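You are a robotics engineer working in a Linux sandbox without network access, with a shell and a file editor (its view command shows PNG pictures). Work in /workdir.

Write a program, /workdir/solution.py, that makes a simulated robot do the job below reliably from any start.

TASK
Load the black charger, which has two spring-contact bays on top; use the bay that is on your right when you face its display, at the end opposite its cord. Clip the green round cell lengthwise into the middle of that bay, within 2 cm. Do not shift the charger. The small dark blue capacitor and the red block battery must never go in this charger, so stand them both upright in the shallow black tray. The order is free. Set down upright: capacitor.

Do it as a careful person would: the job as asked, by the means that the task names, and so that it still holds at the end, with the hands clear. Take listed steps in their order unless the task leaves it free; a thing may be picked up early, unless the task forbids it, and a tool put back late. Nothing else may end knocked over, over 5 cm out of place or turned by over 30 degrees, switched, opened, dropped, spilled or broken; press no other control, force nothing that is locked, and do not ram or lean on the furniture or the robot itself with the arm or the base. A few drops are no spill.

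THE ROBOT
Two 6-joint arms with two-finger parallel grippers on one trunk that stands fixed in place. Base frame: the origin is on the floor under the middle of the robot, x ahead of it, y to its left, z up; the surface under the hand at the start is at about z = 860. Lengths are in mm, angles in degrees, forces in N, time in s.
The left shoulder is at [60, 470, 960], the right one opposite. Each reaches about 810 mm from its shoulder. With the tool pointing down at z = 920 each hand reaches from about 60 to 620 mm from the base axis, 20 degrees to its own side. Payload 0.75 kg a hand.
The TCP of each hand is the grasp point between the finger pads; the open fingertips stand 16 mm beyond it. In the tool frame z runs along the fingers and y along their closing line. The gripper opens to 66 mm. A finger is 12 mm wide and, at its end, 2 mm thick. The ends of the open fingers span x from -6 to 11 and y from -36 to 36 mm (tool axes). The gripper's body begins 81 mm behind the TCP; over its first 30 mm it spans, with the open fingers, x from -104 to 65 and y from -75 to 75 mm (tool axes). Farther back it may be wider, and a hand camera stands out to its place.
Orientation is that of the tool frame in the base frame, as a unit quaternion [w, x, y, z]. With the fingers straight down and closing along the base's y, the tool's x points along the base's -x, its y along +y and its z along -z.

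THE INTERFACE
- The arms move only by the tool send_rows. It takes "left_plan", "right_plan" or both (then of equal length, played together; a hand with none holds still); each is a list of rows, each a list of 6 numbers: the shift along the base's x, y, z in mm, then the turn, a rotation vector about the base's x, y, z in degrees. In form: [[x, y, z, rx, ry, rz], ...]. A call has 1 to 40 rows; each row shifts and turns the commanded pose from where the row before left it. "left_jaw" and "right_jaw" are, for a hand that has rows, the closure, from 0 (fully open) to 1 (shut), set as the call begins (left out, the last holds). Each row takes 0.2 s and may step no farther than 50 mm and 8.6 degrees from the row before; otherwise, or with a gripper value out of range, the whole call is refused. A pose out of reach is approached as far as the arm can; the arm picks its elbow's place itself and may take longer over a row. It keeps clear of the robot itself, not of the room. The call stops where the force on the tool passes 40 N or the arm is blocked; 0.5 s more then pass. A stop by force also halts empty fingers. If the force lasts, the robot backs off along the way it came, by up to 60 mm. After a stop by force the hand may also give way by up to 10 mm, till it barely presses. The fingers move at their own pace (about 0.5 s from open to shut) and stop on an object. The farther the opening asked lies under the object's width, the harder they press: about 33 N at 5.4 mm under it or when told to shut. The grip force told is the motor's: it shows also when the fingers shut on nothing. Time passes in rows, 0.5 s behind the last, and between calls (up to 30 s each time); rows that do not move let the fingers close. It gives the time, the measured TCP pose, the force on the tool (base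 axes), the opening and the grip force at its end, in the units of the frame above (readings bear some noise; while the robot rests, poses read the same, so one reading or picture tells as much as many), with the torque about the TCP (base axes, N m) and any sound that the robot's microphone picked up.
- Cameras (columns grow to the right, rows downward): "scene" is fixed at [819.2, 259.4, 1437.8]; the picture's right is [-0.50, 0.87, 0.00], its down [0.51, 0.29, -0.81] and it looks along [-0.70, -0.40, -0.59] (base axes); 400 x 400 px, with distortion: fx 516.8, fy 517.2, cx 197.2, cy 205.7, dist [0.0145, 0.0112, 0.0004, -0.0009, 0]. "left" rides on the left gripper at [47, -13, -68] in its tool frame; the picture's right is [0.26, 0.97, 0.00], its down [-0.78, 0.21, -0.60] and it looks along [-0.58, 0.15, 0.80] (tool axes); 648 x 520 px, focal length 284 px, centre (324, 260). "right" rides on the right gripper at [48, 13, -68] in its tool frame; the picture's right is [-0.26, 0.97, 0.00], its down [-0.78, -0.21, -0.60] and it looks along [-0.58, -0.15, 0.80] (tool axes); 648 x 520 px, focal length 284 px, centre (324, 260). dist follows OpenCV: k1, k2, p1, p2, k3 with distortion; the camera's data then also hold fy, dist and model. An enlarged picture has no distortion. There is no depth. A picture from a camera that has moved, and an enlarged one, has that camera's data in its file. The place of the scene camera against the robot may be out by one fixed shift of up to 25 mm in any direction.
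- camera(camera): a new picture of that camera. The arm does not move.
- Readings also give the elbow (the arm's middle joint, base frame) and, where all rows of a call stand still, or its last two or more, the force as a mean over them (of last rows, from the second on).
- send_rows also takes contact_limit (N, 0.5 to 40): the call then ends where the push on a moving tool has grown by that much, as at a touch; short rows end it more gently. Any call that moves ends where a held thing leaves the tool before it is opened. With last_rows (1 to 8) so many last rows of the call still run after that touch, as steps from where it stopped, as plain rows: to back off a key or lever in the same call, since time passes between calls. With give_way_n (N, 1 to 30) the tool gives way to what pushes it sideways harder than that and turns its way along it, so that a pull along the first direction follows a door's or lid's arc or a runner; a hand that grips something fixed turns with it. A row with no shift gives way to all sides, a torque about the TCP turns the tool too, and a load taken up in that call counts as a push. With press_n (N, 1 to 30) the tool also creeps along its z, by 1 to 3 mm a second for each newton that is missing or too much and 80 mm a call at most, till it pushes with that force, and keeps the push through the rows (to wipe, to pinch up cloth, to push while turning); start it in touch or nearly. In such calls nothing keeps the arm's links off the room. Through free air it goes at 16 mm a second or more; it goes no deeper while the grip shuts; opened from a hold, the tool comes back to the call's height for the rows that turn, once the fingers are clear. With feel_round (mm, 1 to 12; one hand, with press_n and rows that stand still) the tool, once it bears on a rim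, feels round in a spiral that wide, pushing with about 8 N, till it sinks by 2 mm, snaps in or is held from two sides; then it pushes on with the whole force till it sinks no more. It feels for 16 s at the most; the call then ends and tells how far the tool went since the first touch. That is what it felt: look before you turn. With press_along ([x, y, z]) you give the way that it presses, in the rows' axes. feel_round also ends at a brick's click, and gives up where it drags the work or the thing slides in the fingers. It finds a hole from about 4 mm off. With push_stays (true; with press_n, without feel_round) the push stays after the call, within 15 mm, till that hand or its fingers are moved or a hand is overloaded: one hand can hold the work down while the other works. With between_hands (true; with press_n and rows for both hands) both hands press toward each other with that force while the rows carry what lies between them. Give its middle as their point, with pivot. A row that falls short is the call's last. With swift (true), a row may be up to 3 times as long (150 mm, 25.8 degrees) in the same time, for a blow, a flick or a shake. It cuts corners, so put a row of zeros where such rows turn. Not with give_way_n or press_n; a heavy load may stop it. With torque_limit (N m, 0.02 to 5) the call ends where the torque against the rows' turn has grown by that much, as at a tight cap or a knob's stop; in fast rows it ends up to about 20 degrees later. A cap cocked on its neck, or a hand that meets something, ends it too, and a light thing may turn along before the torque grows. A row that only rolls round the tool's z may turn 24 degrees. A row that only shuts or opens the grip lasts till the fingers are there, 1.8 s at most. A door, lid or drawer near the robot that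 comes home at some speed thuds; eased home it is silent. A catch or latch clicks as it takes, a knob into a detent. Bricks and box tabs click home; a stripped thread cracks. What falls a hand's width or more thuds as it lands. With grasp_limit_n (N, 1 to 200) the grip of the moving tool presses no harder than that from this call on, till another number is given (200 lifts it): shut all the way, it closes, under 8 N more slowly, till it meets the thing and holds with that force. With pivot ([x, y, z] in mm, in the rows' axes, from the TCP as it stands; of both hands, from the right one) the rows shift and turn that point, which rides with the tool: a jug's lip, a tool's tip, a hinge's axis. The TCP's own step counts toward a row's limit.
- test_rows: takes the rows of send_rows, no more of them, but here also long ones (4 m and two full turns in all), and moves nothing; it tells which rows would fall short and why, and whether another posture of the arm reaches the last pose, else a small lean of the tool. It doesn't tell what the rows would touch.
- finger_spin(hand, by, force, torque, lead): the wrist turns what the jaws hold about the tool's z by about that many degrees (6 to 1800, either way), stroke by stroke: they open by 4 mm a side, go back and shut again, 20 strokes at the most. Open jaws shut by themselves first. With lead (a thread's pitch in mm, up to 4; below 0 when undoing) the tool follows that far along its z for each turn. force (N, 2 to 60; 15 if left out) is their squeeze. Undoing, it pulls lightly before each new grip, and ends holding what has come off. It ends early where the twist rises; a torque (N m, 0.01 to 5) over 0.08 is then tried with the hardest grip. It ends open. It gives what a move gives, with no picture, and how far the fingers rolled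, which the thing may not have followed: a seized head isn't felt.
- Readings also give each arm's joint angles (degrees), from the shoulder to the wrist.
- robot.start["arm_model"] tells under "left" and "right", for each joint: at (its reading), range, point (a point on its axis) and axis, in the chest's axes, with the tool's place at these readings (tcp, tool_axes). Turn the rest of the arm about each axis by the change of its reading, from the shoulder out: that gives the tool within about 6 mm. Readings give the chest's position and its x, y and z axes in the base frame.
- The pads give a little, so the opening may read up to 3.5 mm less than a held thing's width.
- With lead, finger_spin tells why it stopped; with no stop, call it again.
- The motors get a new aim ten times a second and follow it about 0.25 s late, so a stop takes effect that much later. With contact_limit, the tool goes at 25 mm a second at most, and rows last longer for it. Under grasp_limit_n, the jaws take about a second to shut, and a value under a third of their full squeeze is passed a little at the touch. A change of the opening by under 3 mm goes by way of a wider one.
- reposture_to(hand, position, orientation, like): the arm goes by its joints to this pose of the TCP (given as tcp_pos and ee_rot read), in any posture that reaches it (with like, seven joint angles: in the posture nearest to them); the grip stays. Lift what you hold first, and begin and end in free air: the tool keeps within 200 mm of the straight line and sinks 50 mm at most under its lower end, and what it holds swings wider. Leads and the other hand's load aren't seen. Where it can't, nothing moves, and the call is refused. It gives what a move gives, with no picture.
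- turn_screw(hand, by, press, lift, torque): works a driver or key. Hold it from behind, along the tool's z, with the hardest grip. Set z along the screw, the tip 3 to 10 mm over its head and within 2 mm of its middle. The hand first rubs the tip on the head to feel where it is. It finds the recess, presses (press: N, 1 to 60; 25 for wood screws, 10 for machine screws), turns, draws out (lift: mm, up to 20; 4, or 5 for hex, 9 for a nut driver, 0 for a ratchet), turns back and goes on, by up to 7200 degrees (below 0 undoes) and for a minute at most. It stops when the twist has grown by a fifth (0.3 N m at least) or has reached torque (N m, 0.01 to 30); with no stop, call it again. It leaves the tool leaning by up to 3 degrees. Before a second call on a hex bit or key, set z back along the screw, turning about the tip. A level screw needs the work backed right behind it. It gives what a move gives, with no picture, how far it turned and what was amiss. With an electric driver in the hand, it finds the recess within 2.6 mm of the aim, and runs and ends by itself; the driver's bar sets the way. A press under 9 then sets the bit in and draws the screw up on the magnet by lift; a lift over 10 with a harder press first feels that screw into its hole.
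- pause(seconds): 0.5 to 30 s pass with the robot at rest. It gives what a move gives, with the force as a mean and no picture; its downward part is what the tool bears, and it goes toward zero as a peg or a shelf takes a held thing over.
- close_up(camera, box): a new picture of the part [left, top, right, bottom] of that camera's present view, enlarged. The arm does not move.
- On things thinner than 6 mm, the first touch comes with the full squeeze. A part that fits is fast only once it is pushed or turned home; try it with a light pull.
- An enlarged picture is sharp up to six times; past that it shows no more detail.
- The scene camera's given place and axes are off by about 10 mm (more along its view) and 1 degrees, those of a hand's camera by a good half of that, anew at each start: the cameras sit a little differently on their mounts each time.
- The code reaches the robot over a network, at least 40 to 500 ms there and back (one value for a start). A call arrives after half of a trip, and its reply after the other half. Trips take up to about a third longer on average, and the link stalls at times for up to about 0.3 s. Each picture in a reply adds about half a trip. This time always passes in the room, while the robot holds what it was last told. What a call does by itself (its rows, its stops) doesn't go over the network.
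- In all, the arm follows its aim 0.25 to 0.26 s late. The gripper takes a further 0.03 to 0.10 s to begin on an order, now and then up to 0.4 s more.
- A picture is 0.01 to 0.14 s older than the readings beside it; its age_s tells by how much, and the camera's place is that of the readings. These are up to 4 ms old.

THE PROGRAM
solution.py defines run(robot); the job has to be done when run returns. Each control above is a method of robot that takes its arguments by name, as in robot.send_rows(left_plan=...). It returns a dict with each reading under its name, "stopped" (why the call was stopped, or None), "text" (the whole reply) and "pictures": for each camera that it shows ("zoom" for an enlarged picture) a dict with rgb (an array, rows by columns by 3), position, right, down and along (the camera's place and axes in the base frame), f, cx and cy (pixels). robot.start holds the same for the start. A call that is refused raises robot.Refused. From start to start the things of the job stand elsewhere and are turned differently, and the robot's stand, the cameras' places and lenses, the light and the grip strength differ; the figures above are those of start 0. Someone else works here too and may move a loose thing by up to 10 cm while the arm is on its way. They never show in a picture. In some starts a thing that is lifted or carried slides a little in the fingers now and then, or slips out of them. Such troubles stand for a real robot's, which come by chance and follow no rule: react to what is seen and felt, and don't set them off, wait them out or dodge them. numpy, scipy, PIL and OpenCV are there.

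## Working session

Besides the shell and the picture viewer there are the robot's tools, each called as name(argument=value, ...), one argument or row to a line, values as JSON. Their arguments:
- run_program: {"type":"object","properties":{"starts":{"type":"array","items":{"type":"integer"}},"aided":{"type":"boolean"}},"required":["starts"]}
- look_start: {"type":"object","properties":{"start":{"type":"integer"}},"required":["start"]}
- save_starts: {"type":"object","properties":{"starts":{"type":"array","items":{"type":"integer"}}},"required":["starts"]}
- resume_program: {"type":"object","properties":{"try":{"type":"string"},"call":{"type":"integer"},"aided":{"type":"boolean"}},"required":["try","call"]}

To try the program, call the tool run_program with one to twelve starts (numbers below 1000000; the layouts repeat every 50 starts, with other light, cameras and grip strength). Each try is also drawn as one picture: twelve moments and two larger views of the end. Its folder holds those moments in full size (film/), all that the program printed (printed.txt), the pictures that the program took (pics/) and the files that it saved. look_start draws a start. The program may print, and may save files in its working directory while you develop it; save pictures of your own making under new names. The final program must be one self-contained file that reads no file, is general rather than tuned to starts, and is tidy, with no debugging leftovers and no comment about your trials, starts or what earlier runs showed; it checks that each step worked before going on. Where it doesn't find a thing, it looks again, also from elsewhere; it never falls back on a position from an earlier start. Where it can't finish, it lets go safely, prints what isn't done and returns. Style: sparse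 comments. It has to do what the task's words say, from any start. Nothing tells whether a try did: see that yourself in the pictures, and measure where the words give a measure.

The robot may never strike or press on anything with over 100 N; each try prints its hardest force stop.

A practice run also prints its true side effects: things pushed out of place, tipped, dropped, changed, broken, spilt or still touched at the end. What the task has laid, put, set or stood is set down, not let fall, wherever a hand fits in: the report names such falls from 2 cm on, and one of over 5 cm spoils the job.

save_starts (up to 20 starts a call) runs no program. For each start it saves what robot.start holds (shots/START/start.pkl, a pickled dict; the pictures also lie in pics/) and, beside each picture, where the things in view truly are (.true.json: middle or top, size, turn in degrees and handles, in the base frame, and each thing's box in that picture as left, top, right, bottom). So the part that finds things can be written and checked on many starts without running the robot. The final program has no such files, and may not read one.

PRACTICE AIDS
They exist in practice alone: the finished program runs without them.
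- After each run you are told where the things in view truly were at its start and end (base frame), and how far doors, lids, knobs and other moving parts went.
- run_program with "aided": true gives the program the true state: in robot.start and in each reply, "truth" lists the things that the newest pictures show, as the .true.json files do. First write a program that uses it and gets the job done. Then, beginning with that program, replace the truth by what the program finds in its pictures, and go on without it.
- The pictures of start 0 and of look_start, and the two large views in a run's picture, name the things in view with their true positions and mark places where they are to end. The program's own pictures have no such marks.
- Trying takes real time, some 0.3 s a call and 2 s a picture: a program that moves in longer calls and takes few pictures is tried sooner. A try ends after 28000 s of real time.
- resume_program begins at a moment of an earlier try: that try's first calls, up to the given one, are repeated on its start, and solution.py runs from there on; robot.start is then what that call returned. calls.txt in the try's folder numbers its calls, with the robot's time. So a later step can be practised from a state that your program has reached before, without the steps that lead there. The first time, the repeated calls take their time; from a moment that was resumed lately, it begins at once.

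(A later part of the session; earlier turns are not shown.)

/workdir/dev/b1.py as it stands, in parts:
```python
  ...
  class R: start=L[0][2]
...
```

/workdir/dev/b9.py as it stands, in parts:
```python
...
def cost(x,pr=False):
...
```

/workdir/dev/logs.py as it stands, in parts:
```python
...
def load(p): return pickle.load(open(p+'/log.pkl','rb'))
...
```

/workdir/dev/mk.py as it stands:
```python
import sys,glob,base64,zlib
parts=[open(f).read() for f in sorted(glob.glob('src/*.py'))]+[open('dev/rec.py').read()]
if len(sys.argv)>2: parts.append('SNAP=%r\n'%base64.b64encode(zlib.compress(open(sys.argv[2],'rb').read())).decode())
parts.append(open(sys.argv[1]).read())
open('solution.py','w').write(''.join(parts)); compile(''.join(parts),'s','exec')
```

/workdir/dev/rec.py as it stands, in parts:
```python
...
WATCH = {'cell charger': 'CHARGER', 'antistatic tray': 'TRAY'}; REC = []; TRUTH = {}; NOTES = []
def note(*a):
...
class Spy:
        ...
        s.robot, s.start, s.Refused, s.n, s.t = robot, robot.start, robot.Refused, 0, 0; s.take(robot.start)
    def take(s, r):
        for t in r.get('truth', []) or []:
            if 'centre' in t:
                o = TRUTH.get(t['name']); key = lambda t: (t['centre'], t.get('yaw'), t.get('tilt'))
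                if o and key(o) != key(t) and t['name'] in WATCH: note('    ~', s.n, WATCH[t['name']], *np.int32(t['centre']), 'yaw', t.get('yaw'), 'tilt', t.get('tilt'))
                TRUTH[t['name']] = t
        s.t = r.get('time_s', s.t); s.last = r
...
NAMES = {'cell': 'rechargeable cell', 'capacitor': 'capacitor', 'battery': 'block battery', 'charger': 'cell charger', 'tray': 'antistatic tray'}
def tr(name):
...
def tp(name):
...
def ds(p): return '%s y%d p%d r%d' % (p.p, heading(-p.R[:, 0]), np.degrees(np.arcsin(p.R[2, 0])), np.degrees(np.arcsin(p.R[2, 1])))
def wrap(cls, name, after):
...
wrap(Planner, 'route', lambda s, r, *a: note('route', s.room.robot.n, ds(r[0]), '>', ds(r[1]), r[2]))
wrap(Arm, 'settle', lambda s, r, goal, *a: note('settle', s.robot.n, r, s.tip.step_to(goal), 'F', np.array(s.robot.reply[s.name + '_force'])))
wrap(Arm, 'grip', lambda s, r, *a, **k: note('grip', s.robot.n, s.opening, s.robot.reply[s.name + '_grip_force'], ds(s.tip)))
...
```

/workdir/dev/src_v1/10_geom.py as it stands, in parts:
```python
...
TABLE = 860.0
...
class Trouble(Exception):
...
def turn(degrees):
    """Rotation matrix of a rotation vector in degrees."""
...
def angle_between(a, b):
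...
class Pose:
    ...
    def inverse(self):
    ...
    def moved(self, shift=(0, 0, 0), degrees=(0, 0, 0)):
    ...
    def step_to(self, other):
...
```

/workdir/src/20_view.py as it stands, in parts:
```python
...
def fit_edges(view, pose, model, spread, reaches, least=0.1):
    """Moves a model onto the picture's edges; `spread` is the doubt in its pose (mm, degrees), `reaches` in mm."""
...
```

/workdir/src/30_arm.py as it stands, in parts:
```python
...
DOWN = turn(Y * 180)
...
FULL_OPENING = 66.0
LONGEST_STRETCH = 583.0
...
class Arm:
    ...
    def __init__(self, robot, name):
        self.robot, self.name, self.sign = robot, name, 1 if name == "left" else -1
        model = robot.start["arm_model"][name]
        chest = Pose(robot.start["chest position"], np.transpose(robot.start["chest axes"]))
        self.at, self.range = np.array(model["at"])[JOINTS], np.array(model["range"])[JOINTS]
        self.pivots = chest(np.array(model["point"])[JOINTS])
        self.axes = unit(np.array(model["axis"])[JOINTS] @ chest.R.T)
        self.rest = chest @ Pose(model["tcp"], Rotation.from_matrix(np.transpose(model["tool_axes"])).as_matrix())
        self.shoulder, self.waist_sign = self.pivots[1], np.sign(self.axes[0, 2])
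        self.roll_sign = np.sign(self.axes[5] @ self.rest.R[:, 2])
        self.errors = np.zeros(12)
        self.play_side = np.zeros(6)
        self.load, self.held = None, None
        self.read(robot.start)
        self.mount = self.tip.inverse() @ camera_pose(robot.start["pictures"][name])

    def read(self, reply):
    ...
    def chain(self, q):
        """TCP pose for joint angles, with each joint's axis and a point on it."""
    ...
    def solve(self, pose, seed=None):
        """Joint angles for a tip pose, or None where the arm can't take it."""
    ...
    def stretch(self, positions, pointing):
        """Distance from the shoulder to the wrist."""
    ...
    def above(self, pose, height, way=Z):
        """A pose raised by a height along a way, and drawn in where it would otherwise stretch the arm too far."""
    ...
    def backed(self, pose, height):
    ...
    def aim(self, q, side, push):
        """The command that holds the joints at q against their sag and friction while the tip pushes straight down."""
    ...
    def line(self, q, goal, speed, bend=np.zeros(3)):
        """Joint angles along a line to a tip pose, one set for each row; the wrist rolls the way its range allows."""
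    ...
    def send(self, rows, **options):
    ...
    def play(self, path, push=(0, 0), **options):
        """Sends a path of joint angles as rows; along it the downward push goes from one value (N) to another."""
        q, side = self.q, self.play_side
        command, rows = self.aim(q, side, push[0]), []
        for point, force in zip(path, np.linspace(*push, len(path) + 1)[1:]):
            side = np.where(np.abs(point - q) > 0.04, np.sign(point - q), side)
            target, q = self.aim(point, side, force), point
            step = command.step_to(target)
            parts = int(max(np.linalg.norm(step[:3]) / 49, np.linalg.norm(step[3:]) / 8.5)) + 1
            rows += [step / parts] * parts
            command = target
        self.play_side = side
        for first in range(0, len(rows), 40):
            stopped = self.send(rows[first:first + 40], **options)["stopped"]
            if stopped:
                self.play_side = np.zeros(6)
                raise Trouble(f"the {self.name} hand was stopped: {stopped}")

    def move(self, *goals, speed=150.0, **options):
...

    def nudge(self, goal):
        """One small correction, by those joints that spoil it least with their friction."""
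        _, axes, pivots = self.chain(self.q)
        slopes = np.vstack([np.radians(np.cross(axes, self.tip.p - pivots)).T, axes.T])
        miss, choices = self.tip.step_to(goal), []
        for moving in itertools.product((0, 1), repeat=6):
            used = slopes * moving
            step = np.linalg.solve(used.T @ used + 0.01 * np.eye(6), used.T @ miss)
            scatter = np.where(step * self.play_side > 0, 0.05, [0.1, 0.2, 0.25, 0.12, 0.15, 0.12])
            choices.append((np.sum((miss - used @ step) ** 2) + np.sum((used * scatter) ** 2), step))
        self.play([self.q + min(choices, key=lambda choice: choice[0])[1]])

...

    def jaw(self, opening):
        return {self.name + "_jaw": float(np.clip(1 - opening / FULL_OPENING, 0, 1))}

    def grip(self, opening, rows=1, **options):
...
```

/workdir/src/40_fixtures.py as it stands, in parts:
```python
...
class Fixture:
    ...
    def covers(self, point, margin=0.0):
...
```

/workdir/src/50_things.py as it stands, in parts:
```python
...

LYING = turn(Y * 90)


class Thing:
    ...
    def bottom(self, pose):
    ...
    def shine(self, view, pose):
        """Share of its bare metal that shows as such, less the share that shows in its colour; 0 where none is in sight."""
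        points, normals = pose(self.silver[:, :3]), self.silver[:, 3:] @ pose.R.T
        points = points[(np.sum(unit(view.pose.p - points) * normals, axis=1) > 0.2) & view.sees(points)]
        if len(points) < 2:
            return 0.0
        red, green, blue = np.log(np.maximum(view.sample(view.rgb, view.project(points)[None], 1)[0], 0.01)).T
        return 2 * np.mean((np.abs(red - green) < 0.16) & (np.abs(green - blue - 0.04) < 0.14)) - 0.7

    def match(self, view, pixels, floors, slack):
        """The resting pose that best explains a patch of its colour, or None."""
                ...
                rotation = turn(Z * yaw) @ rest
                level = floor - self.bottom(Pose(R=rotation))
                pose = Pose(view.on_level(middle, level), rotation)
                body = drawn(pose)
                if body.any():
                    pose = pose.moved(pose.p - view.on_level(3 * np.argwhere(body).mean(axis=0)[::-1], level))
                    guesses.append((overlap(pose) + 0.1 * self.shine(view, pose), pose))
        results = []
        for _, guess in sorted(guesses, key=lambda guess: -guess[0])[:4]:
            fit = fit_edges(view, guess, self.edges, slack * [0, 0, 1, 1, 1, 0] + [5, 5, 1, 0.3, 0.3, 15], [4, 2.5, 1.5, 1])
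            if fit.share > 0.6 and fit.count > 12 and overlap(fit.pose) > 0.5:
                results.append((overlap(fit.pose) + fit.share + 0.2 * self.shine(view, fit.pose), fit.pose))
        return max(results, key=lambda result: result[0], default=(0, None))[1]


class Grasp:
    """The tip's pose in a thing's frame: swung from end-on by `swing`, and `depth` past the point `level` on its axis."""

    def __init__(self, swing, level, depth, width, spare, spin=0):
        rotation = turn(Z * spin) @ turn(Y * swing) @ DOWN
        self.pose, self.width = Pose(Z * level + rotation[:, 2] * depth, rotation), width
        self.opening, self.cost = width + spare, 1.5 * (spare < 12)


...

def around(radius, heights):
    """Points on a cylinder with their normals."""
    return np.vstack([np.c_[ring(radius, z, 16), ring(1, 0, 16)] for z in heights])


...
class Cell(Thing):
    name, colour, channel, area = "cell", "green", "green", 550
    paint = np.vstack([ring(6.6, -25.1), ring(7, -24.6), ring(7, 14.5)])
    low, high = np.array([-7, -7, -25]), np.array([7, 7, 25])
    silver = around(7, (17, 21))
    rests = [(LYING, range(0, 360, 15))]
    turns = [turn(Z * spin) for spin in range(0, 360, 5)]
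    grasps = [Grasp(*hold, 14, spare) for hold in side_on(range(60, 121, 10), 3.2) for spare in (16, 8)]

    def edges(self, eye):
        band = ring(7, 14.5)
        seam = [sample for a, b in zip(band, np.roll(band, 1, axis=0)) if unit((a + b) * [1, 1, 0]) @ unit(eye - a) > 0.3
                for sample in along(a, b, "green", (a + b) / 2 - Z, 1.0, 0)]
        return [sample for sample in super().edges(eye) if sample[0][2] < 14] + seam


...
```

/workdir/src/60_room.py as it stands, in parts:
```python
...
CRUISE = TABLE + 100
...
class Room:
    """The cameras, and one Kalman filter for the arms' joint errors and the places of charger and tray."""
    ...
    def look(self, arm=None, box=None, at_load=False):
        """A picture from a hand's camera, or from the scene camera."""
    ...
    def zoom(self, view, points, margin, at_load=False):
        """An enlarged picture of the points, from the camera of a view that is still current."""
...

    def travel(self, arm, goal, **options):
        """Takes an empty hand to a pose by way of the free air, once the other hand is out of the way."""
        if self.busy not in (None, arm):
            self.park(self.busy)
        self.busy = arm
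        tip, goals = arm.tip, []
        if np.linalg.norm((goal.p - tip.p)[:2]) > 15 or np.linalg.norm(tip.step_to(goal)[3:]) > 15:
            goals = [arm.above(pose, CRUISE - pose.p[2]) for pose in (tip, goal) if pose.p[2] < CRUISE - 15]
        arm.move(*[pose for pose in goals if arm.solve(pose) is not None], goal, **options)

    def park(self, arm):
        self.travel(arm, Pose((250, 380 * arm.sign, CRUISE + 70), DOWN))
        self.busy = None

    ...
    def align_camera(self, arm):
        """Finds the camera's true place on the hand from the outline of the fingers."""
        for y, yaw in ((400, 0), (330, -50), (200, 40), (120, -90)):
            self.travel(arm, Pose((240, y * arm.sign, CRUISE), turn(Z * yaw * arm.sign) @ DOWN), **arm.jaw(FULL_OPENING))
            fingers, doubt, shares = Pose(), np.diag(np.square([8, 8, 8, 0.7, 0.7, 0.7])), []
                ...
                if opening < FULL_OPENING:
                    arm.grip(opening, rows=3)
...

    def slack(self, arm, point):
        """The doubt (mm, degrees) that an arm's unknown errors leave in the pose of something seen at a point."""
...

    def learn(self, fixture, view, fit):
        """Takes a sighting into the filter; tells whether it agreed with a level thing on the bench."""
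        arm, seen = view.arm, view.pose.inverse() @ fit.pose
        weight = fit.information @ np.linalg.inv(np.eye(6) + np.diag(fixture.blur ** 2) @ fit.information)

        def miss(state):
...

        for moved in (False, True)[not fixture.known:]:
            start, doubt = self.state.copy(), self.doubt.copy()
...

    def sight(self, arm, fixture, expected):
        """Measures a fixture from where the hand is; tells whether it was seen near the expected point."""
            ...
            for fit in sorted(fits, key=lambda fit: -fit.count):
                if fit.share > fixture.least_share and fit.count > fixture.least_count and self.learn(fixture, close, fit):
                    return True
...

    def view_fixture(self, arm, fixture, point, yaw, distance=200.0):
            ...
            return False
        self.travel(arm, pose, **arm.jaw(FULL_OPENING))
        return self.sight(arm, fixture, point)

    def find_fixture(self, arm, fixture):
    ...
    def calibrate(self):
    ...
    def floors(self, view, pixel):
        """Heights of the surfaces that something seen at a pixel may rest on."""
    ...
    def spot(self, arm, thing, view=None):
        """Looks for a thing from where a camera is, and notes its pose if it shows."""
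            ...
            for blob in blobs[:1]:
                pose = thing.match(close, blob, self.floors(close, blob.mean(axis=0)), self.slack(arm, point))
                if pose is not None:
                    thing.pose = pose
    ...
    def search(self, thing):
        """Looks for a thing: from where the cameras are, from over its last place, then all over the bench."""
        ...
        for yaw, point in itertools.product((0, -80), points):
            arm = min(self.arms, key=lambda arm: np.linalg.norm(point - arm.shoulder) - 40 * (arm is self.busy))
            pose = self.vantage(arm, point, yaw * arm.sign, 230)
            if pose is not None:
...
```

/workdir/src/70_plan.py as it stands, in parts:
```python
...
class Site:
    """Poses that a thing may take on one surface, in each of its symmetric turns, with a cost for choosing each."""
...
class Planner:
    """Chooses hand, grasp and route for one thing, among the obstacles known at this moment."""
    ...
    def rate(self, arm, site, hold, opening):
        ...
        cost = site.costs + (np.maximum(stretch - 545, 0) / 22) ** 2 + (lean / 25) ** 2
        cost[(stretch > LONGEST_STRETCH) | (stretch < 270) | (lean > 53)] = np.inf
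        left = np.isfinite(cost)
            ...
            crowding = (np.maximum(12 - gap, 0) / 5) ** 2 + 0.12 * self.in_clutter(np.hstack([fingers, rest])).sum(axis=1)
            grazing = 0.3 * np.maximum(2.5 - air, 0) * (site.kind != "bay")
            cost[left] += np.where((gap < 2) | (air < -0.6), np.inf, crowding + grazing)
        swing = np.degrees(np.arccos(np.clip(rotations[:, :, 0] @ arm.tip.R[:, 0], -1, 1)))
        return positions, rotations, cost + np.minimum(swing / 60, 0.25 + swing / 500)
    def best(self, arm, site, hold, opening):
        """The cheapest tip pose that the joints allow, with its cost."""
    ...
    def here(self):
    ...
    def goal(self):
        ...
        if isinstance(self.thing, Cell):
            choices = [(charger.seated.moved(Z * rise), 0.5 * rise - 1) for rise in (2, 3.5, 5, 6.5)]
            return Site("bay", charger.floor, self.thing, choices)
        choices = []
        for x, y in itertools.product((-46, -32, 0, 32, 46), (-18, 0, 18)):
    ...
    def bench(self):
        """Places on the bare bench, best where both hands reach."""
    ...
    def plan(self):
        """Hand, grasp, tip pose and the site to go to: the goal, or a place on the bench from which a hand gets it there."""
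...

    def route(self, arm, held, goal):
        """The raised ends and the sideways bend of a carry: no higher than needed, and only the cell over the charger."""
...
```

View /workdir/pics/show.png

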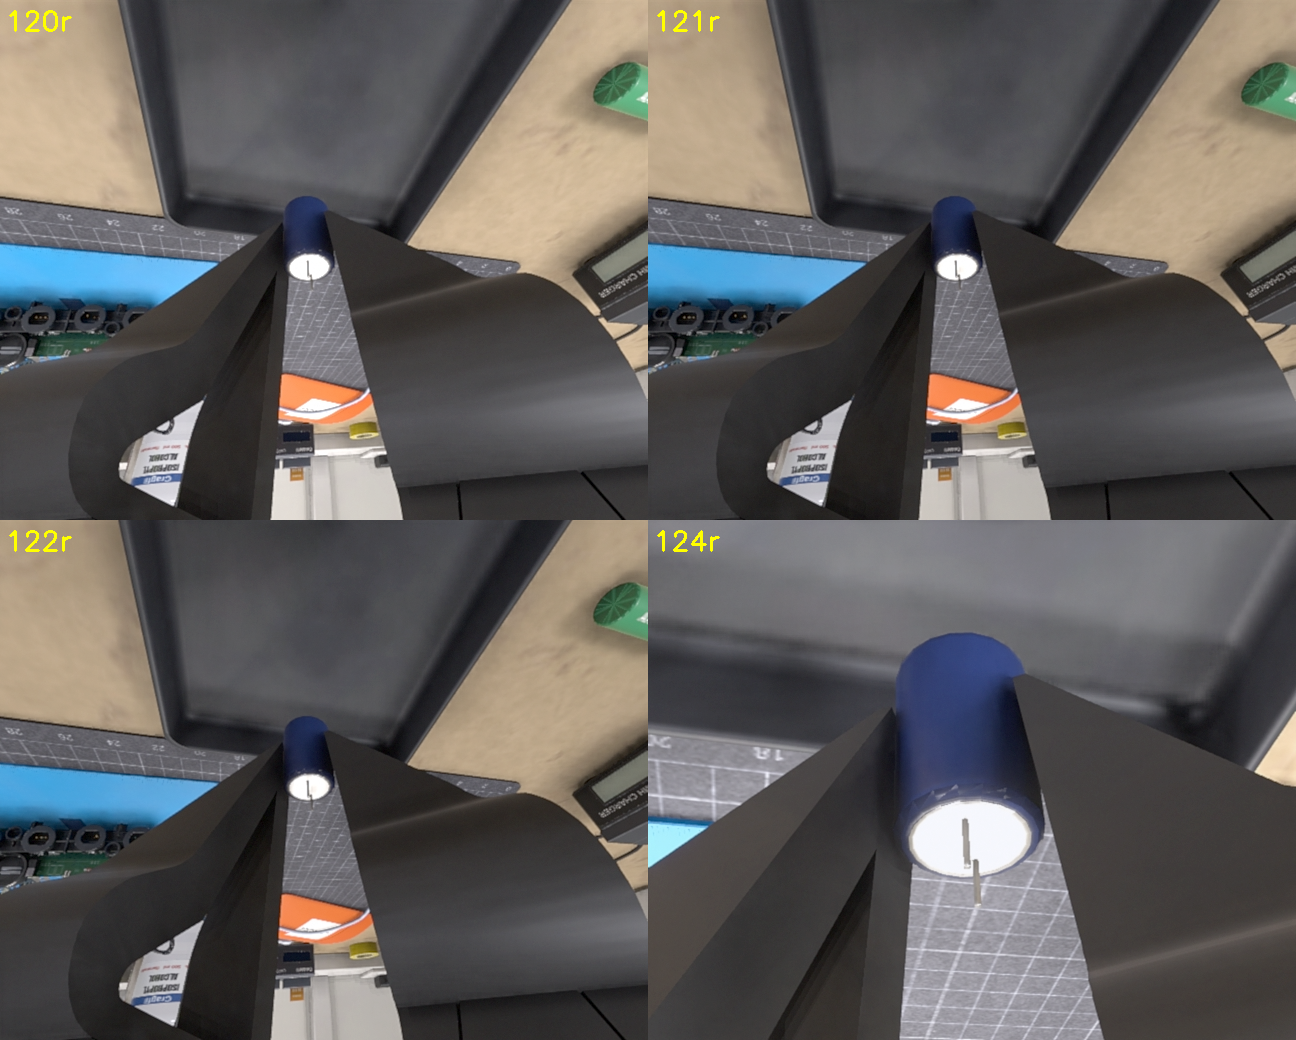

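```bash
cd /workdir
python3 - <<'EOF'
p='src/30_arm.py'
s=open(p).read()
s=s.replace('''        self.play_side = np.zeros(6)
        self.load, self.held = None, None
''','''        self.play_side, self.halted = np.zeros(6), None
        self.load, self.held = None, None
''')
s=s.replace('''        command, rows = self.aim(q, side, push[0]), []
''','''        command, rows = self.halted or self.aim(q, side, push[0]), []
''')
s=s.replace('''        self.play_side = side
        for first''','''        self.play_side, self.halted = side, None
        for first''')
s=s.replace('''                self.play_side = np.zeros(6)
                raise''','''                self.play_side, self.halted = np.zeros(6), self.chain(self.q)[0]
                raise''')
old=s[s.index('    def nudge(self, goal):'):s.index('    def jaw(self')]
s=s.replace(old,'''    def nudge(self, miss, weights):
        """One small correction, by those joints that spoil it least with their friction."""
        _, axes, pivots = self.chain(self.q)
        slopes = np.vstack([np.radians(np.cross(axes, self.tip.p - pivots)).T, axes.T]) * weights[:, None]
        choices = []
        for moving in itertools.product((0, 1), repeat=6):
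            used = slopes * moving
            step = np.linalg.solve(used.T @ used + 0.01 * np.eye(6), used.T @ miss)
            scatter = np.where(step * self.play_side > 0, 0.05, [0.1, 0.2, 0.25, 0.12, 0.15, 0.12])
            choices.append((np.sum((miss - used @ step) ** 2) + np.sum((used * scatter) ** 2), step))
        self.play([self.q + min(choices, key=lambda choice: choice[0])[1]])

    def settle(self, goal, within, tries, vertical=0.7):
        """Corrects what the soft joints left over; `vertical` is how much the height counts."""
        weights = np.array([1, 1, vertical, 0.5, 0.5, 0.5])
        for _ in range(tries):
            miss = self.tip.step_to(goal) * weights
            if np.linalg.norm(miss) > within:
                self.nudge(miss, weights)

''')
open(p,'w').write(s)

p='src/50_things.py'
s=open(p).read()
s=s.replace("(np.abs(green - blue - 0.04) < 0.14)) - 0.7","(np.abs(green - blue - 0.04) < 0.14) & (green > -0.55)) - 0.7")
s=s.replace("key=lambda guess: -guess[0])[:4]","key=lambda guess: -guess[0])[:5]")
s=s.replace("def __init__(self, swing, level, depth, width, spare, spin=0):","def __init__(self, swing, level, depth, width, spare, spin=0, cost=0.0):")
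s=s.replace("width + spare, 1.5 * (spare < 12)","width + spare, cost + 1.5 * (spare < 12)")
s=s.replace('''    grasps = [Grasp(*hold, 14, spare) for hold in side_on(range(60, 121, 10), 3.2) for spare in (16, 8)]
''','''    grasps = [Grasp(*hold, 14, spare, cost=cost) for reach, cost in ((4.5, 0), (3, 0.8))
              for hold in side_on(range(60, 121, 10), reach) for spare in (16, 8)]
    presses = [straddle(side * swing) for swing in range(50, 131, 10) for side in (1, -1)]
''')
s=s.replace('''def around(radius''','''def straddle(swing):
    """The tip's pose in the cell's frame with the corners of both fingers on its back, near its minus end."""
    rotation = turn(Y * swing) @ DOWN
    corner = min((5 * side * rotation[:, 0] for side in (1, -1)), key=lambda corner: corner[0] * swing)
    return Pose((5.75 * np.sign(swing), 0, -16) - corner * (abs(swing) != 90), rotation)


def around(radius''')
s=s.replace("LYING = turn(Y * 90)\n","LYING = turn(Y * 90)\nSTRADDLE = 8.0\n")
open(p,'w').write(s)

p='src/60_room.py'
s=open(p).read()
s=s.replace('''    def learn(self, fixture, view, fit):
        """Takes a sighting into the filter; tells whether it agreed with a level thing on the bench."""
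''','''    def learn(self, fixture, view, fit):
        """Takes a sighting into the filter; tells whether it agreed with a level thing on the bench.

        Only a full view may give the fixture a new place."""
''')
s=s.replace("for moved in (False, True)[not fixture.known:]:","for moved in [False] * fixture.known + [True] * (fit.count > fixture.least_count):")
s=s.replace("fit.count > fixture.least_count and self.learn","fit.count > fixture.least_count / 2 and self.learn")
s=s.replace('''                pose = thing.match(close, blob, self.floors(close, blob.mean(axis=0)), self.slack(arm, point))
''','''                floors = self.floors(close, blob.mean(axis=0))
                askew = np.array([0, 0, 3, 8, 8, 0]) * (self.charger.floor in floors)
                pose = thing.match(close, blob, floors, self.slack(arm, point) + askew)
''')
open(p,'w').write(s)

p='src/70_plan.py'
s=open(p).read()
s=s.replace('''            choices = [(charger.seated.moved(Z * rise), 0.5 * rise - 1) for rise in (2, 3.5, 5, 6.5)]
            return Site("bay", charger.floor, self.thing, choices)
''','''            choices = [(charger.seated.moved(Z * rise), cost) for rise, cost in ((8.5, 0), (11, 1.5))]
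            return Site("bay", charger.floor + 2, self.thing, choices)
''')
s=s.replace('''            grazing = 0.3 * np.maximum(2.5 - air, 0) * (site.kind != "bay")
            cost[left] += np.where((gap < 2) | (air < -0.6), np.inf, crowding + grazing)
''','''            cost[left] += np.where((gap < 2) | (air < -0.6), np.inf, crowding + 0.3 * np.maximum(2 - air, 0))
''')
s=s.replace('''        cost[(stretch > LONGEST_STRETCH)''','''        cost += (rotations[:, 2, 1] / 0.2) ** 2 * (site.kind == "bay")
        cost[(stretch > LONGEST_STRETCH)''')
s=s.replace('''    def route(self''','''    def plan_press(self):
        """Hand and tip pose that push the cell onto its seat."""
        seat = Site("bay", self.room.charger.floor, self.thing, [(self.room.charger.seated, 0)])
        options = [(arm, *self.best(arm, seat, hold, STRADDLE)) for arm in self.room.arms for hold in self.thing.presses]
        arm, tip, _ = min(options, key=lambda option: option[2] - (option[0] is self.room.busy))
        if tip is None:
            raise Trouble("no hand can press the cell home")
        return arm, tip

    def route(self''')
open(p,'w').write(s)
EOF
cat > src/80_job.py <<'EOF'


# ---------------------------------------------------------------- the job

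class Job:
    def __init__(self, robot):
        self.room, self.actions = Room(robot), 0

    def fixture_for(self, thing):
        return self.room.charger if isinstance(thing, Cell) else self.room.tray

    def in_bay(self, thing, within, tilt):
        """Whether the cell lies along the right bay, its middle no farther from the seat than given (across, along, up)."""
        charger = self.room.charger
        offset = (thing.pose.p - charger.seated.p) @ charger.pose.R
        angle = angle_between(thing.pose.R[:, 2], charger.seated.R[:, 2])
        return isinstance(thing, Cell) and np.all(np.abs(offset) < within) and min(angle, 180 - angle) < tilt

    def arrived(self, thing):
        if isinstance(thing, Cell):
            return self.in_bay(thing, (3, 3, 2.2), 4.5)
        return thing.upright and self.room.tray.covers(thing.pose.p, -10)

    def inspect(self, thing):
        """Finds a thing; near its goal, it and the goal are measured from the same place."""
        room, fixture = self.room, self.fixture_for(thing)
        if thing.pose is None or not fixture.covers(thing.pose.p):
            room.search(thing)
            if not fixture.covers(thing.pose.p, 15):
                return
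        arm = room.busy
        if arm and np.linalg.norm(arm.tip.p - thing.pose.p) < 140 and room.sight(arm, fixture, fixture.pose.p) and room.spot(arm, thing):
            return
        arm = room.nearest_arm(fixture.pose.p)
        for yaw in (0, -70, 65):
            if room.view_fixture(arm, fixture, fixture.pose.p, yaw, 185) and room.spot(arm, thing):
                return
        room.find_fixture(arm, fixture)
        room.search(thing)

    def confirm(self, arm, thing, grasp, within, others=()):
        """The tip pose for a grasp after a new look, or None if the thing isn't where it was."""
        room, before = self.room, thing.pose
        view = room.look(arm)
        if not room.spot(arm, thing, view):
            room.search(thing)
            return None
        for other in others:
            room.spot(arm, other, view)
        planner = Planner(room, thing)
        tip, _ = planner.best(arm, planner.here(), grasp.pose, grasp.opening)
        if tip is not None and np.linalg.norm(thing.pose.p - before.p) < within and angle_between(tip.R[:, 1], arm.tip.R[:, 1]) < 25:
            return tip
        return None

    def reach(self, thing):
        """Puts an open hand round the thing, looking twice on the way; returns hand, grasp and the site to go to."""
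        room = self.room
        for _ in range(6):
            arm, grasp, tip, site = Planner(room, thing).plan()
            room.travel(arm, arm.backed(tip, 75), **arm.jaw(FULL_OPENING))
            tip = self.confirm(arm, thing, grasp, 18, [other for other in room.things if other is not thing])
            if tip is None:
                continue
            clear = thing.pose(thing.body)[:, 2].max() + 9 - tip.p[2]
            arm.move(arm.backed(tip, clear), **arm.jaw(grasp.opening))
            tip = self.confirm(arm, thing, grasp, 6)
            if tip is not None:
                arm.settle(arm.backed(tip, clear), 1.5, 3, vertical=0.3)
                arm.move(tip, speed=50)
                arm.settle(tip, 1.3, 3)
                return arm, grasp, site
        raise Trouble(f"the {thing.name} never showed twice in the same place")

    def take(self, thing):
        arm, grasp, site = self.reach(thing)
        arm.grip(0, rows=3)
        if abs(arm.opening + 1.2 - grasp.width) > 3.5:
            raise Trouble(f"the fingers closed to {arm.opening:.0f} mm on the {thing.name}")
        held = arm.tip.inverse() @ thing.pose
        arm.load, arm.held = thing, Pose(held.p * [1, 0, 1], held.R)
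        arm.move(arm.above(arm.tip, 15), speed=60)
        self.check_hold(arm)
        return arm, site

    def check_hold(self, arm):
        """Makes sure that the load is still between the fingers, and measures how it sits there."""
        room, thing = self.room, arm.load
        if arm.opening < 8:
            raise Trouble(f"the {thing.name} slipped out of the fingers")
        close = room.zoom(room.look(arm), arm.tip(arm.held(thing.body)), 12, at_load=True)
        close.pose = arm.mount
        fit = fit_edges(close, arm.held, thing.edges, [4, 0.7, 4, 2, 8, 2], [5, 3, 1.5, 1])
        if fit.share > 0.6 and fit.count > 12:
            arm.held = fit.pose
        return fit

    def target(self, arm, site):
        """The tip pose that leaves the load on a site, as things stand now."""
        planner = Planner(self.room, arm.load)
        tip, _ = planner.best(arm, site if site.kind == "bench" else planner.goal(), arm.held.inverse(), arm.opening + 6)
        if tip is None:
            raise Trouble(f"the {arm.name} hand can't set the {arm.load.name} down as it holds it")
        return planner, tip

    def carry(self, arm, site):
        """Brings the load over a site and checks both; returns the tip pose that leaves it there."""
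        room, fixture = self.room, self.fixture_for(arm.load)
        planner, tip = self.target(arm, site)
        for _ in range(3):
            first, last, bend = planner.route(arm, arm.held, tip)
            path = arm.line(arm.q, first, 80)
            arm.play(path + arm.line(path[-1], last, 100, bend))
            if site.kind != "bench" and not room.sight(arm, fixture, fixture.pose.p):
                arm.move(arm.backed(arm.tip, 45), speed=80)
                if not room.sight(arm, fixture, fixture.pose.p):
                    fixture.lost = True
                    raise Trouble(f"the {fixture.name} doesn't show where it was")
            self.check_hold(arm)
            before, (planner, tip) = tip, self.target(arm, site)
            if np.linalg.norm(tip.p - before.p) < 12 and angle_between(tip.R[:, 0], before.R[:, 0]) < 20:
                break
        return tip

    def deliver(self, arm, site):
        thing, tip = arm.load, self.carry(arm, site)
        if site.kind == "bay":
            arm.move(tip.moved(Z * 6), speed=50)
            arm.settle(tip.moved(Z * 6), 0.8, 5, vertical=0.2)
            arm.move(tip, speed=30)
        else:
            arm.move(tip.moved(Z * 9), speed=60)
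            arm.settle(tip.moved(Z * 9), 2.5, 2, vertical=0.3)
            arm.move(tip.moved(-Z * 2.5), speed=30)
        thing.pose = arm.tip @ arm.held
        thing.relays += site.kind == "bench"
        self.let_go(arm, 5 if site.kind == "bay" else 10)

    def let_go(self, arm, gap):
        arm.load = None
        arm.grip(arm.opening + gap, rows=2)
        arm.move(arm.backed(arm.tip, 32), speed=60)
        arm.move(arm.backed(arm.tip, 35), **arm.jaw(FULL_OPENING))

    def press(self, cell):
        """Pushes the cell down past the spring, with a fingertip on either side of its back."""
        room = self.room
        arm, home = Planner(room, cell).plan_press()
        room.travel(arm, arm.backed(home, 60), **arm.jaw(FULL_OPENING))
        if not (room.sight(arm, room.charger, room.charger.pose.p) and room.spot(arm, cell) and self.in_bay(cell, (4.5, 6, 9), 22)):
            raise Trouble("the cell doesn't show in the bay")
        seated = room.charger.seated
        home = home.moved(seated.p - self.planned_seat)
        lying = cell.pose.p - 16 * cell.pose.R[:, 2] * np.sign(cell.pose.R[:, 2] @ seated.R[:, 2])
        touch = home.moved(lying - seated((0, 0, -16)))
        arm.move(touch.moved(Z * 7), speed=60, **arm.jaw(STRADDLE))
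        arm.settle(touch.moved(Z * 7), 0.9, 5, vertical=0.2)
        arm.move(touch, home, speed=30)
        push = 0
        while arm.tip.p[2] > home.p[2] + 1.5 and push < 22:
            arm.play([arm.q] * 2, push=(push, push + 3))
            push += 3
        arm.play([arm.q] * 2, push=(push, push + 2))
        arm.play([arm.q] * 3, push=(push + 2, 0))
        arm.move(arm.above(arm.tip, 14), speed=40)
        arm.move(arm.backed(arm.tip, 45), **arm.jaw(FULL_OPENING))

    def recover(self):
        """After trouble: sets down what is held, and takes the hand clear."""
        arm = self.room.busy
        if arm is None:
            return
        arm.send([np.zeros(6)] * 2)
        if arm.load and arm.opening > 8:
            try:
                return self.deliver(arm, Planner(self.room, arm.load).bench())
            except Trouble as trouble:
                print(trouble)
            arm.send([np.zeros(6)] * 2)
        if arm.load and arm.opening > 8:
            self.lower_load(arm)
        if arm.tip.p[2] < CRUISE - 15:
            self.let_go(arm, 8)
        arm.load = None

    def lower_load(self, arm):
        """Lowers the load onto whatever lies under it."""
        room, pose = self.room, arm.tip @ arm.held
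        floor = max([TABLE] + [fixture.floor for fixture in (room.tray, room.charger) if fixture.covers(pose.p)])
        arm.move(arm.tip.moved(Z * (floor - 2 - arm.load.bottom(pose))), speed=30)

    def finish(self, thing):
        """Works on a thing until a look shows it where it belongs."""
        presses = 0
        for attempt in range(ATTEMPTS + 1):
            try:
                self.room.find_lost()
                self.inspect(thing)
                if self.arrived(thing) or attempt == ATTEMPTS:
                    return self.arrived(thing)
                self.actions += 1
                if self.in_bay(thing, (4.5, 6, 9), 22) and (presses := presses + 1) % 3:
                    self.press(thing)
                else:
                    self.deliver(*self.take(thing))
            except (Trouble, self.room.robot.Refused) as trouble:
                print(trouble)
                self.recover()
        return False
EOF
python3 - <<'EOF'
import pickle,numpy as np
lay=pickle.load(open('/workdir/dev/lay.pkl','rb'))
for n in ('block battery','capacitor'):
  for o,off in(('beaker',(95,390)),('jug',(75,450)),('plug',(10,250)),('brush',(60,170))):
    d=sorted((int(np.linalg.norm(np.array(lay[s][n]['centre'][:2])-lay[s]['cell charger']['centre'][:2]-off)),s) for s in range(40)); print(n,o,d[:4])
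EOF
```

```text
block battery beaker [(120, 10), (120, 12), (122, 39), (131, 25)]
block battery jug [(146, 10), (154, 39), (160, 12), (166, 25)]
block battery plug [(52, 12), (54, 25), (68, 39), (76, 9)]
block battery brush [(86, 17), (92, 20), (94, 21), (98, 28)]
capacitor beaker [(275, 26), (286, 5), (289, 9), (290, 12)]
capacitor jug [(327, 26), (338, 9), (340, 5), (343, 12)]
capacitor plug [(121, 26), (128, 9), (134, 5), (137, 12)]
capacitor brush [(66, 26), (73, 5), (78, 12), (92, 9)]
```

```bash
cd /workdir
python3 - <<'EOF'
p='src/60_room.py'
s=open(p).read()
old=s[s.index('    def travel(self'):s.index('    def park(self')]
s=s.replace(old,'''    def nearest_arm(self, point):
        return min(self.arms, key=lambda arm: np.linalg.norm(point - arm.shoulder) - 40 * (arm is self.busy))

    def travel(self, arm, goal):
        """Takes a hand to a pose by way of the free air, once the other is out of the way. An empty hand opens."""
        if self.busy not in (None, arm):
            self.park(self.busy)
        self.busy = arm
        tip, goals = arm.tip, []
        if np.linalg.norm((goal.p - tip.p)[:2]) > 15 or np.linalg.norm(tip.step_to(goal)[3:]) > 15:
            goals = [arm.above(pose, CRUISE - pose.p[2]) for pose in (tip, goal) if pose.p[2] < CRUISE - 15]
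        arm.move(*[pose for pose in goals if arm.solve(pose) is not None], goal, **({} if arm.load else arm.jaw(FULL_OPENING)))

''')
s=s.replace(" @ DOWN), **arm.jaw(FULL_OPENING))"," @ DOWN))").replace("self.travel(arm, pose, **arm.jaw(FULL_OPENING))","self.travel(arm, pose)")
s=s.replace("arm = min(self.arms, key=lambda arm: np.linalg.norm(point - arm.shoulder) - 40 * (arm is self.busy))\n            pose","arm = self.nearest_arm(point)\n            pose")
open(p,'w').write(s)

p='src/80_job.py'
s=open(p).read()
s=s.replace(", 75), **arm.jaw(FULL_OPENING))",", 75))").replace(", 60), **arm.jaw(FULL_OPENING))",", 60))")
old=s[s.index('        planner, tip = self.target(arm, site)\n        for _ in range(3)'):s.index('    def deliver')]
s=s.replace(old,'''        (planner, tip), found = self.target(arm, site), site.kind == "bench"
        for _ in range(4):
            first, last, bend = planner.route(arm, arm.held, tip)
            path = arm.line(arm.q, first, 80)
            arm.play(path + arm.line(path[-1], last, 100, bend))
            there = site.kind != "bench" and room.sight(arm, fixture, fixture.pose.p) or found
            if not there:
                room.find_fixture(arm, fixture)
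                found = True
            self.check_hold(arm)
            before, (planner, tip) = tip, self.target(arm, site)
            if there and np.linalg.norm(tip.p - before.p) < 12 and angle_between(tip.R[:, 0], before.R[:, 0]) < 20:
                return tip
        raise Trouble(f"the place for the {arm.load.name} keeps changing")

''')
s=s.replace('''        room.travel(arm, arm.backed(home, 60))
''','''        hold = room.charger.seated.inverse() @ home
        room.travel(arm, arm.backed(home, 60))
''')
s=s.replace("home = home.moved(seated.p - self.planned_seat)","home = seated @ hold")
s=s.replace("                self.room.find_lost()\n","")
s=s.replace("class Job:","ATTEMPTS = 8\n\n\nclass Job:")
s=s.replace('''            except (Trouble, self.room.robot.Refused) as trouble:
                print(trouble)
                self.recover()
        return False
''','''            except self.troubles as trouble:
                print(trouble)
                self.recover()
        return False

    def work(self):
        """Goes over the three things till a whole round finds nothing to do."""
        room = self.room
        room.calibrate()
        for thing in room.things:
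            room.spot(room.busy, thing) or room.spot(None, thing)
        for _ in range(4):
            before = self.actions
            for thing in room.things:
                self.done[thing] = self.finish(thing)
            if self.actions == before:
                break


def run(robot):
    job = Job(robot)
    for step in (job.work, job.recover, lambda: job.room.busy and job.room.park(job.room.busy)):
        try:
            step()
        except job.troubles as trouble:
            print(trouble)
    for thing, done in job.done.items():
        print(f"{'Done' if done else 'NOT done'}: the {thing.name} in the {job.fixture_for(thing).name}")
''')
s=s.replace('''        self.room, self.actions = Room(robot), 0
''','''        self.room, self.actions, self.troubles = Room(robot), 0, (Trouble, robot.Refused)
        self.done = dict.fromkeys(self.room.things, False)
''')
open(p,'w').write(s)
p='dev/rec.py'
s=open(p).read()
s=s.replace("lambda s, r, goal, *a: note('settle', s.robot.n, r,","lambda s, r, goal, *a, **k: note('settle', s.robot.n,")
s+='''
wrap(Job, 'arrived', lambda s, r, t: note('ARRIVED' if r else 'not yet', s.room.robot.n, t.name, s.fixture_for(t).pose.inverse()(t.pose.p), t.pose.R[:, 2] * 57.3, 'true', tp(t.name) - tp(s.fixture_for(t).name), (tr(t.name) or {}).get('foot_top_z')))
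wrap(Planner, 'plan_press', lambda s, r: note('PRESS', s.room.robot.n, r[0].name, ds(r[1]), 'stretch %d' % r[0].stretch(r[1].p, r[1].R[:, 2])))
wrap(Arm, 'play', lambda s, r, path, push=None, **k: push and note('push', s.robot.n, push, s.tip.p, np.array(s.robot.reply[s.name + '_force'])))
_print = print
def print(*a):
    note('PRINT', *a); _print(*a)
_run = run
def run(robot):
    robot = Spy(robot)
    try: _run(robot)
    except Exception:
        import traceback; note(traceback.format_exc()); _print('CRASH')
    finally: note('END', robot.n, robot.t); finish()
'''
s=s.replace('''                if o and key(o) != key(t) and t['name'] in WATCH: note(''','''                if o and key(o) != key(t) and (t['name'] in WATCH or t['name'] in NAMES.values() and np.abs(np.subtract(o['centre'], t['centre'])).max() > 2.5 and not s.holding): note(''').replace("WATCH[t['name']], *np","WATCH.get(t['name'], t['name']), *np")
s=s.replace("    def take(s, r):\n","    holding = False\n    def take(s, r):\n        if 'left_grip_force' in r: s.was, s.holding = s.holding, max(r['left_grip_force'], r['right_grip_force']) > 10\n")
open(p,'w').write(s)
EOF
echo > dev/none.py; python3 dev/mk.py dev/none.py; python3 -c "import solution"; python3 dev/b6.py 33 15
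```

```text
33 batt l 4.2 o46 y   3 p  0 r  0 s459 > bench [304   0 882] y   0 p  0 r  0 s547 3.2s
33 batt r 0.0 o46 y   0 p  0 r  0 s547 > tray [ 398 -200  886] y   0 p  0 r  0 s455 1.8s
33 capa r 4.2 o35 y  19 p-30 r  0 s554 > tray [ 462 -200  876] y -10 p-30 r  0 s426 1.2s
33 cell r 8.7 o30 y  90 p -9 r -4 s546 > bench [304   0 867] y  30 p-10 r  0 s512 11.4s
33 cell l 3.3 o30 y  30 p 19 r  0 s542 > bay [498  50 912] y  88 p 19 r -4 s565 2.4s
15 batt l 4.7 o46 y -14 p  0 r  0 s426 > bench [292  12 882] y   0 p  0 r  0 s531 3.3s
15 batt r 0.1 o46 y   0 p  0 r  0 s552 > tray [ 398 -250  886] y   0 p  0 r  0 s427 2.4s
15 capa l 4.9 o35 y   0 p  0 r  0 s536 > bench [292  12 872] y   0 p  0 r  0 s528 2.1s
15 capa r 0.6 o35 y   0 p  0 r  0 s549 > tray [ 462 -250  876] y   0 p  0 r  0 s476 1.4s
15 cell l 5.5 o30 y  90 p 29 r  0 s513 > bay [498   0 912] y  84 p 29 r-10 s560 10.2s
```

run_program(
  starts=[3,10],
  aided=true,
)

```text
start 3: the program ran to its end; ended at 950 s after 861 calls; force stops 0; side effects: none; picture: runs/016_start3/film.png
truly, at the start (base frame, mm): rechargeable cell middle [330.0, -194.0, 867.0], turned 0.0 degrees; right charger bay top [498.0, 0.0, 896.0], turned 0.0 degrees; capacitor middle [407.0, 81.0, 875.0], turned -173.0 degrees; antistatic tray top [430.0, -250.0, 863.0], turned 0.0 degrees; block battery middle [330.0, 209.0, 884.0], turned 96.0 degrees; cell charger middle [480.0, 0.0, 883.0], turned 0.0 degrees; cell charger cord middle [501.0, 152.0, 878.0]; antistatic tray middle [430.0, -250.0, 871.0], turned 0.0 degrees; cell charger plug middle [490.0, 250.0, 881.0], turned 0.0 degrees; antistatic brush middle [540.0, 170.0, 868.0], turned 0.0 degrees; cleaning cloth middle [368.0, 318.0, 861.0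]; supply lead plug middle [588.0, -50.0, 863.0], turned -90.0 degrees; blue audio board middle [585.0, 232.0, 865.0], turned -98.0 degrees; supply lead middle [666.0, 49.0, 863.0]
truly, at the end (base frame, mm): rechargeable cell middle [494.0, -2.0, 908.0], turned -12.0 degrees; right charger bay top [494.0, -3.0, 896.0], turned -3.0 degrees; capacitor middle [461.0, -250.0, 879.0], turned 166.0 degrees; antistatic tray top [431.0, -249.0, 863.0], turned 0.0 degrees; block battery middle [398.0, -249.0, 888.0], turned 90.0 degrees; cleaning cloth middle [368.0, 318.0, 861.0]; antistatic tray middle [431.0, -249.0, 871.0], turned 0.0 degrees; cell charger plug middle [490.0, 250.0, 881.0], turned -1.0 degrees; lab beaker middle [575.0, 390.0, 907.0], turned -90.0 degrees; jug of flux cleaner middle [555.0, 500.0, 923.0], turned 0.0 degrees; cell charger cord middle [501.0, 150.0, 877.0]; four-port controller board middle [626.0, -374.0, 882.0], turned -90.0 degrees; antistatic brush middle [541.0, 169.0, 868.0], turned 0.0 degrees; blue audio board middle [585.0, 232.0, 865.0], turned -98.0 degrees; left contact spring middle [458.0, -27.0, 903.0], slid to -0.0 (shut 0.0, open 3.0); card loader board middle [640.0, -513.0, 882.0], turned -88.0 degrees
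truly, parts that move: ultrasonic bath power switch turns from -12 (shut) to 12 (open) degrees: -12 at the start, -12 to -12 on the way, -12 at the end; left contact spring slides from 0 (shut) to 3 (open) mm: -0 at the start, -0 to -0 on the way, -0 at the end; right contact spring slides from 0 (shut) to 3 (open) mm: -0 at the start, -0 to 0.6 on the way, 0 at the end; fan push switch slides from 0 (shut) to 3 (open) mm: -0 at the start, -0 to -0 on the way, -0 at the end; disc hub turns from 0 (shut) to 360 (open) degrees: -0 at the start, -0 to -0 on the way, -0 at the end; fan rotor turns from 0 (shut) to 360 (open) degrees: 0 at the start, 0 to 0 on the way, 0 at the end; reset lever turns from 0 (shut) to 22 (open) degrees: -0 at the start, -0 to -0 on the way, -0 at the end; voltage dial turns from 0 (shut) to 240 (open) degrees: 0 at the start, 0 to 0 on the way, 0 at the end
the cell doesn't show in the bay
the cell doesn't show in the bay
the cell doesn't show in the bay
the cell doesn't show in the bay
Done: the battery in the tray
Done: the capacitor in the tray
NOT done: the cell in the charger

start 10: the program ran to its end; ended at 747 s after 685 calls; force stops 0; side effects: none; picture: runs/016_start10/film.png
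truly, at the start (base frame, mm): rechargeable cell middle [419.0, -15.0, 867.0], turned 0.0 degrees; right charger bay top [448.0, 100.0, 896.0], turned 0.0 degrees; capacitor middle [405.0, 191.0, 875.0], turned 61.0 degrees; antistatic tray top [380.0, -150.0, 863.0], turned 0.0 degrees; block battery middle [420.0, 431.0, 884.0], turned -23.0 degrees; cell charger cord middle [451.0, 252.0, 878.0]; cell charger plug middle [440.0, 350.0, 881.0], turned 0.0 degrees; antistatic tray middle [380.0, -150.0, 871.0], turned 0.0 degrees; left contact spring middle [413.0, 75.0, 903.0], slid to -0.0 (shut 0.0, open 3.0); cell charger middle [430.0, 100.0, 883.0], turned 0.0 degrees; antistatic brush middle [490.0, 270.0, 868.0], turned 0.0 degrees; cleaning cloth middle [318.0, 418.0, 861.0]; blue audio board middle [535.0, 332.0, 865.0], turned -98.0 degrees; supply lead plug middle [538.0, 50.0, 863.0], turned -90.0 degrees; supply lead middle [616.0, 149.0, 863.0]; lab beaker middle [525.0, 490.0, 907.0], turned -90.0 degrees
truly, at the end (base frame, mm): rechargeable cell middle [449.0, 100.0, 906.0], turned -1.0 degrees; right charger bay top [449.0, 99.0, 896.0], turned -1.0 degrees; capacitor middle [426.0, -150.0, 879.0], turned 61.0 degrees; antistatic tray top [380.0, -150.0, 863.0], turned 0.0 degrees; block battery middle [348.0, -154.0, 888.0], turned -179.0 degrees; cleaning cloth middle [318.0, 418.0, 861.0]; cell charger plug middle [440.0, 350.0, 881.0], turned 0.0 degrees; cell charger cord middle [452.0, 252.0, 877.0]; antistatic brush middle [491.0, 271.0, 868.0], turned 0.0 degrees; antistatic tray middle [380.0, -150.0, 871.0], turned 0.0 degrees; lab beaker middle [525.0, 490.0, 907.0], turned -90.0 degrees; blue audio board middle [535.0, 332.0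, 865.0], turned -98.0 degrees; jug of flux cleaner middle [506.0, 599.0, 923.0], turned -1.0 degrees; four-port controller board middle [576.0, -274.0, 882.0], turned -90.0 degrees; cell charger middle [432.0, 99.0, 883.0], turned -1.0 degrees; card loader board middle [590.0, -413.0, 882.0], turned -88.0 degrees
truly, parts that move: left contact spring slides from 0 (shut) to 3 (open) mm: -0 at the start, -0 to -0 on the way, -0 at the end; voltage dial turns from 0 (shut) to 240 (open) degrees: 0 at the start, 0 to 0 on the way, 0 at the end; right contact spring slides from 0 (shut) to 3 (open) mm: -0 at the start, -0 to 0.4 on the way, 0.3 at the end; fan push switch slides from 0 (shut) to 3 (open) mm: -0 at the start, -0 to -0 on the way, -0 at the end; disc hub turns from 0 (shut) to 360 (open) degrees: -0 at the start, -0 to -0 on the way, -0 at the end; ultrasonic bath power switch turns from -12 (shut) to 12 (open) degrees: -12 at the start, -12 to -12 on the way, -12 at the end; bath lid turns from 0 (shut) to 105 (open) degrees: -0 at the start, -0 to -0 on the way, -0 at the end; bath start button slides from 0 (shut) to 2 (open) mm: -0 at the start, -0 to -0 on the way, -0 at the end
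no hand has a safe way to move the cell
no hand has a safe way to move the cell
no hand has a safe way to move the cell
no hand has a safe way to move the cell
no hand has a safe way to move the cell
no hand has a safe way to move the cell
Done: the battery in the tray
Done: the capacitor in the tray
NOT done: the cell in the charger
```

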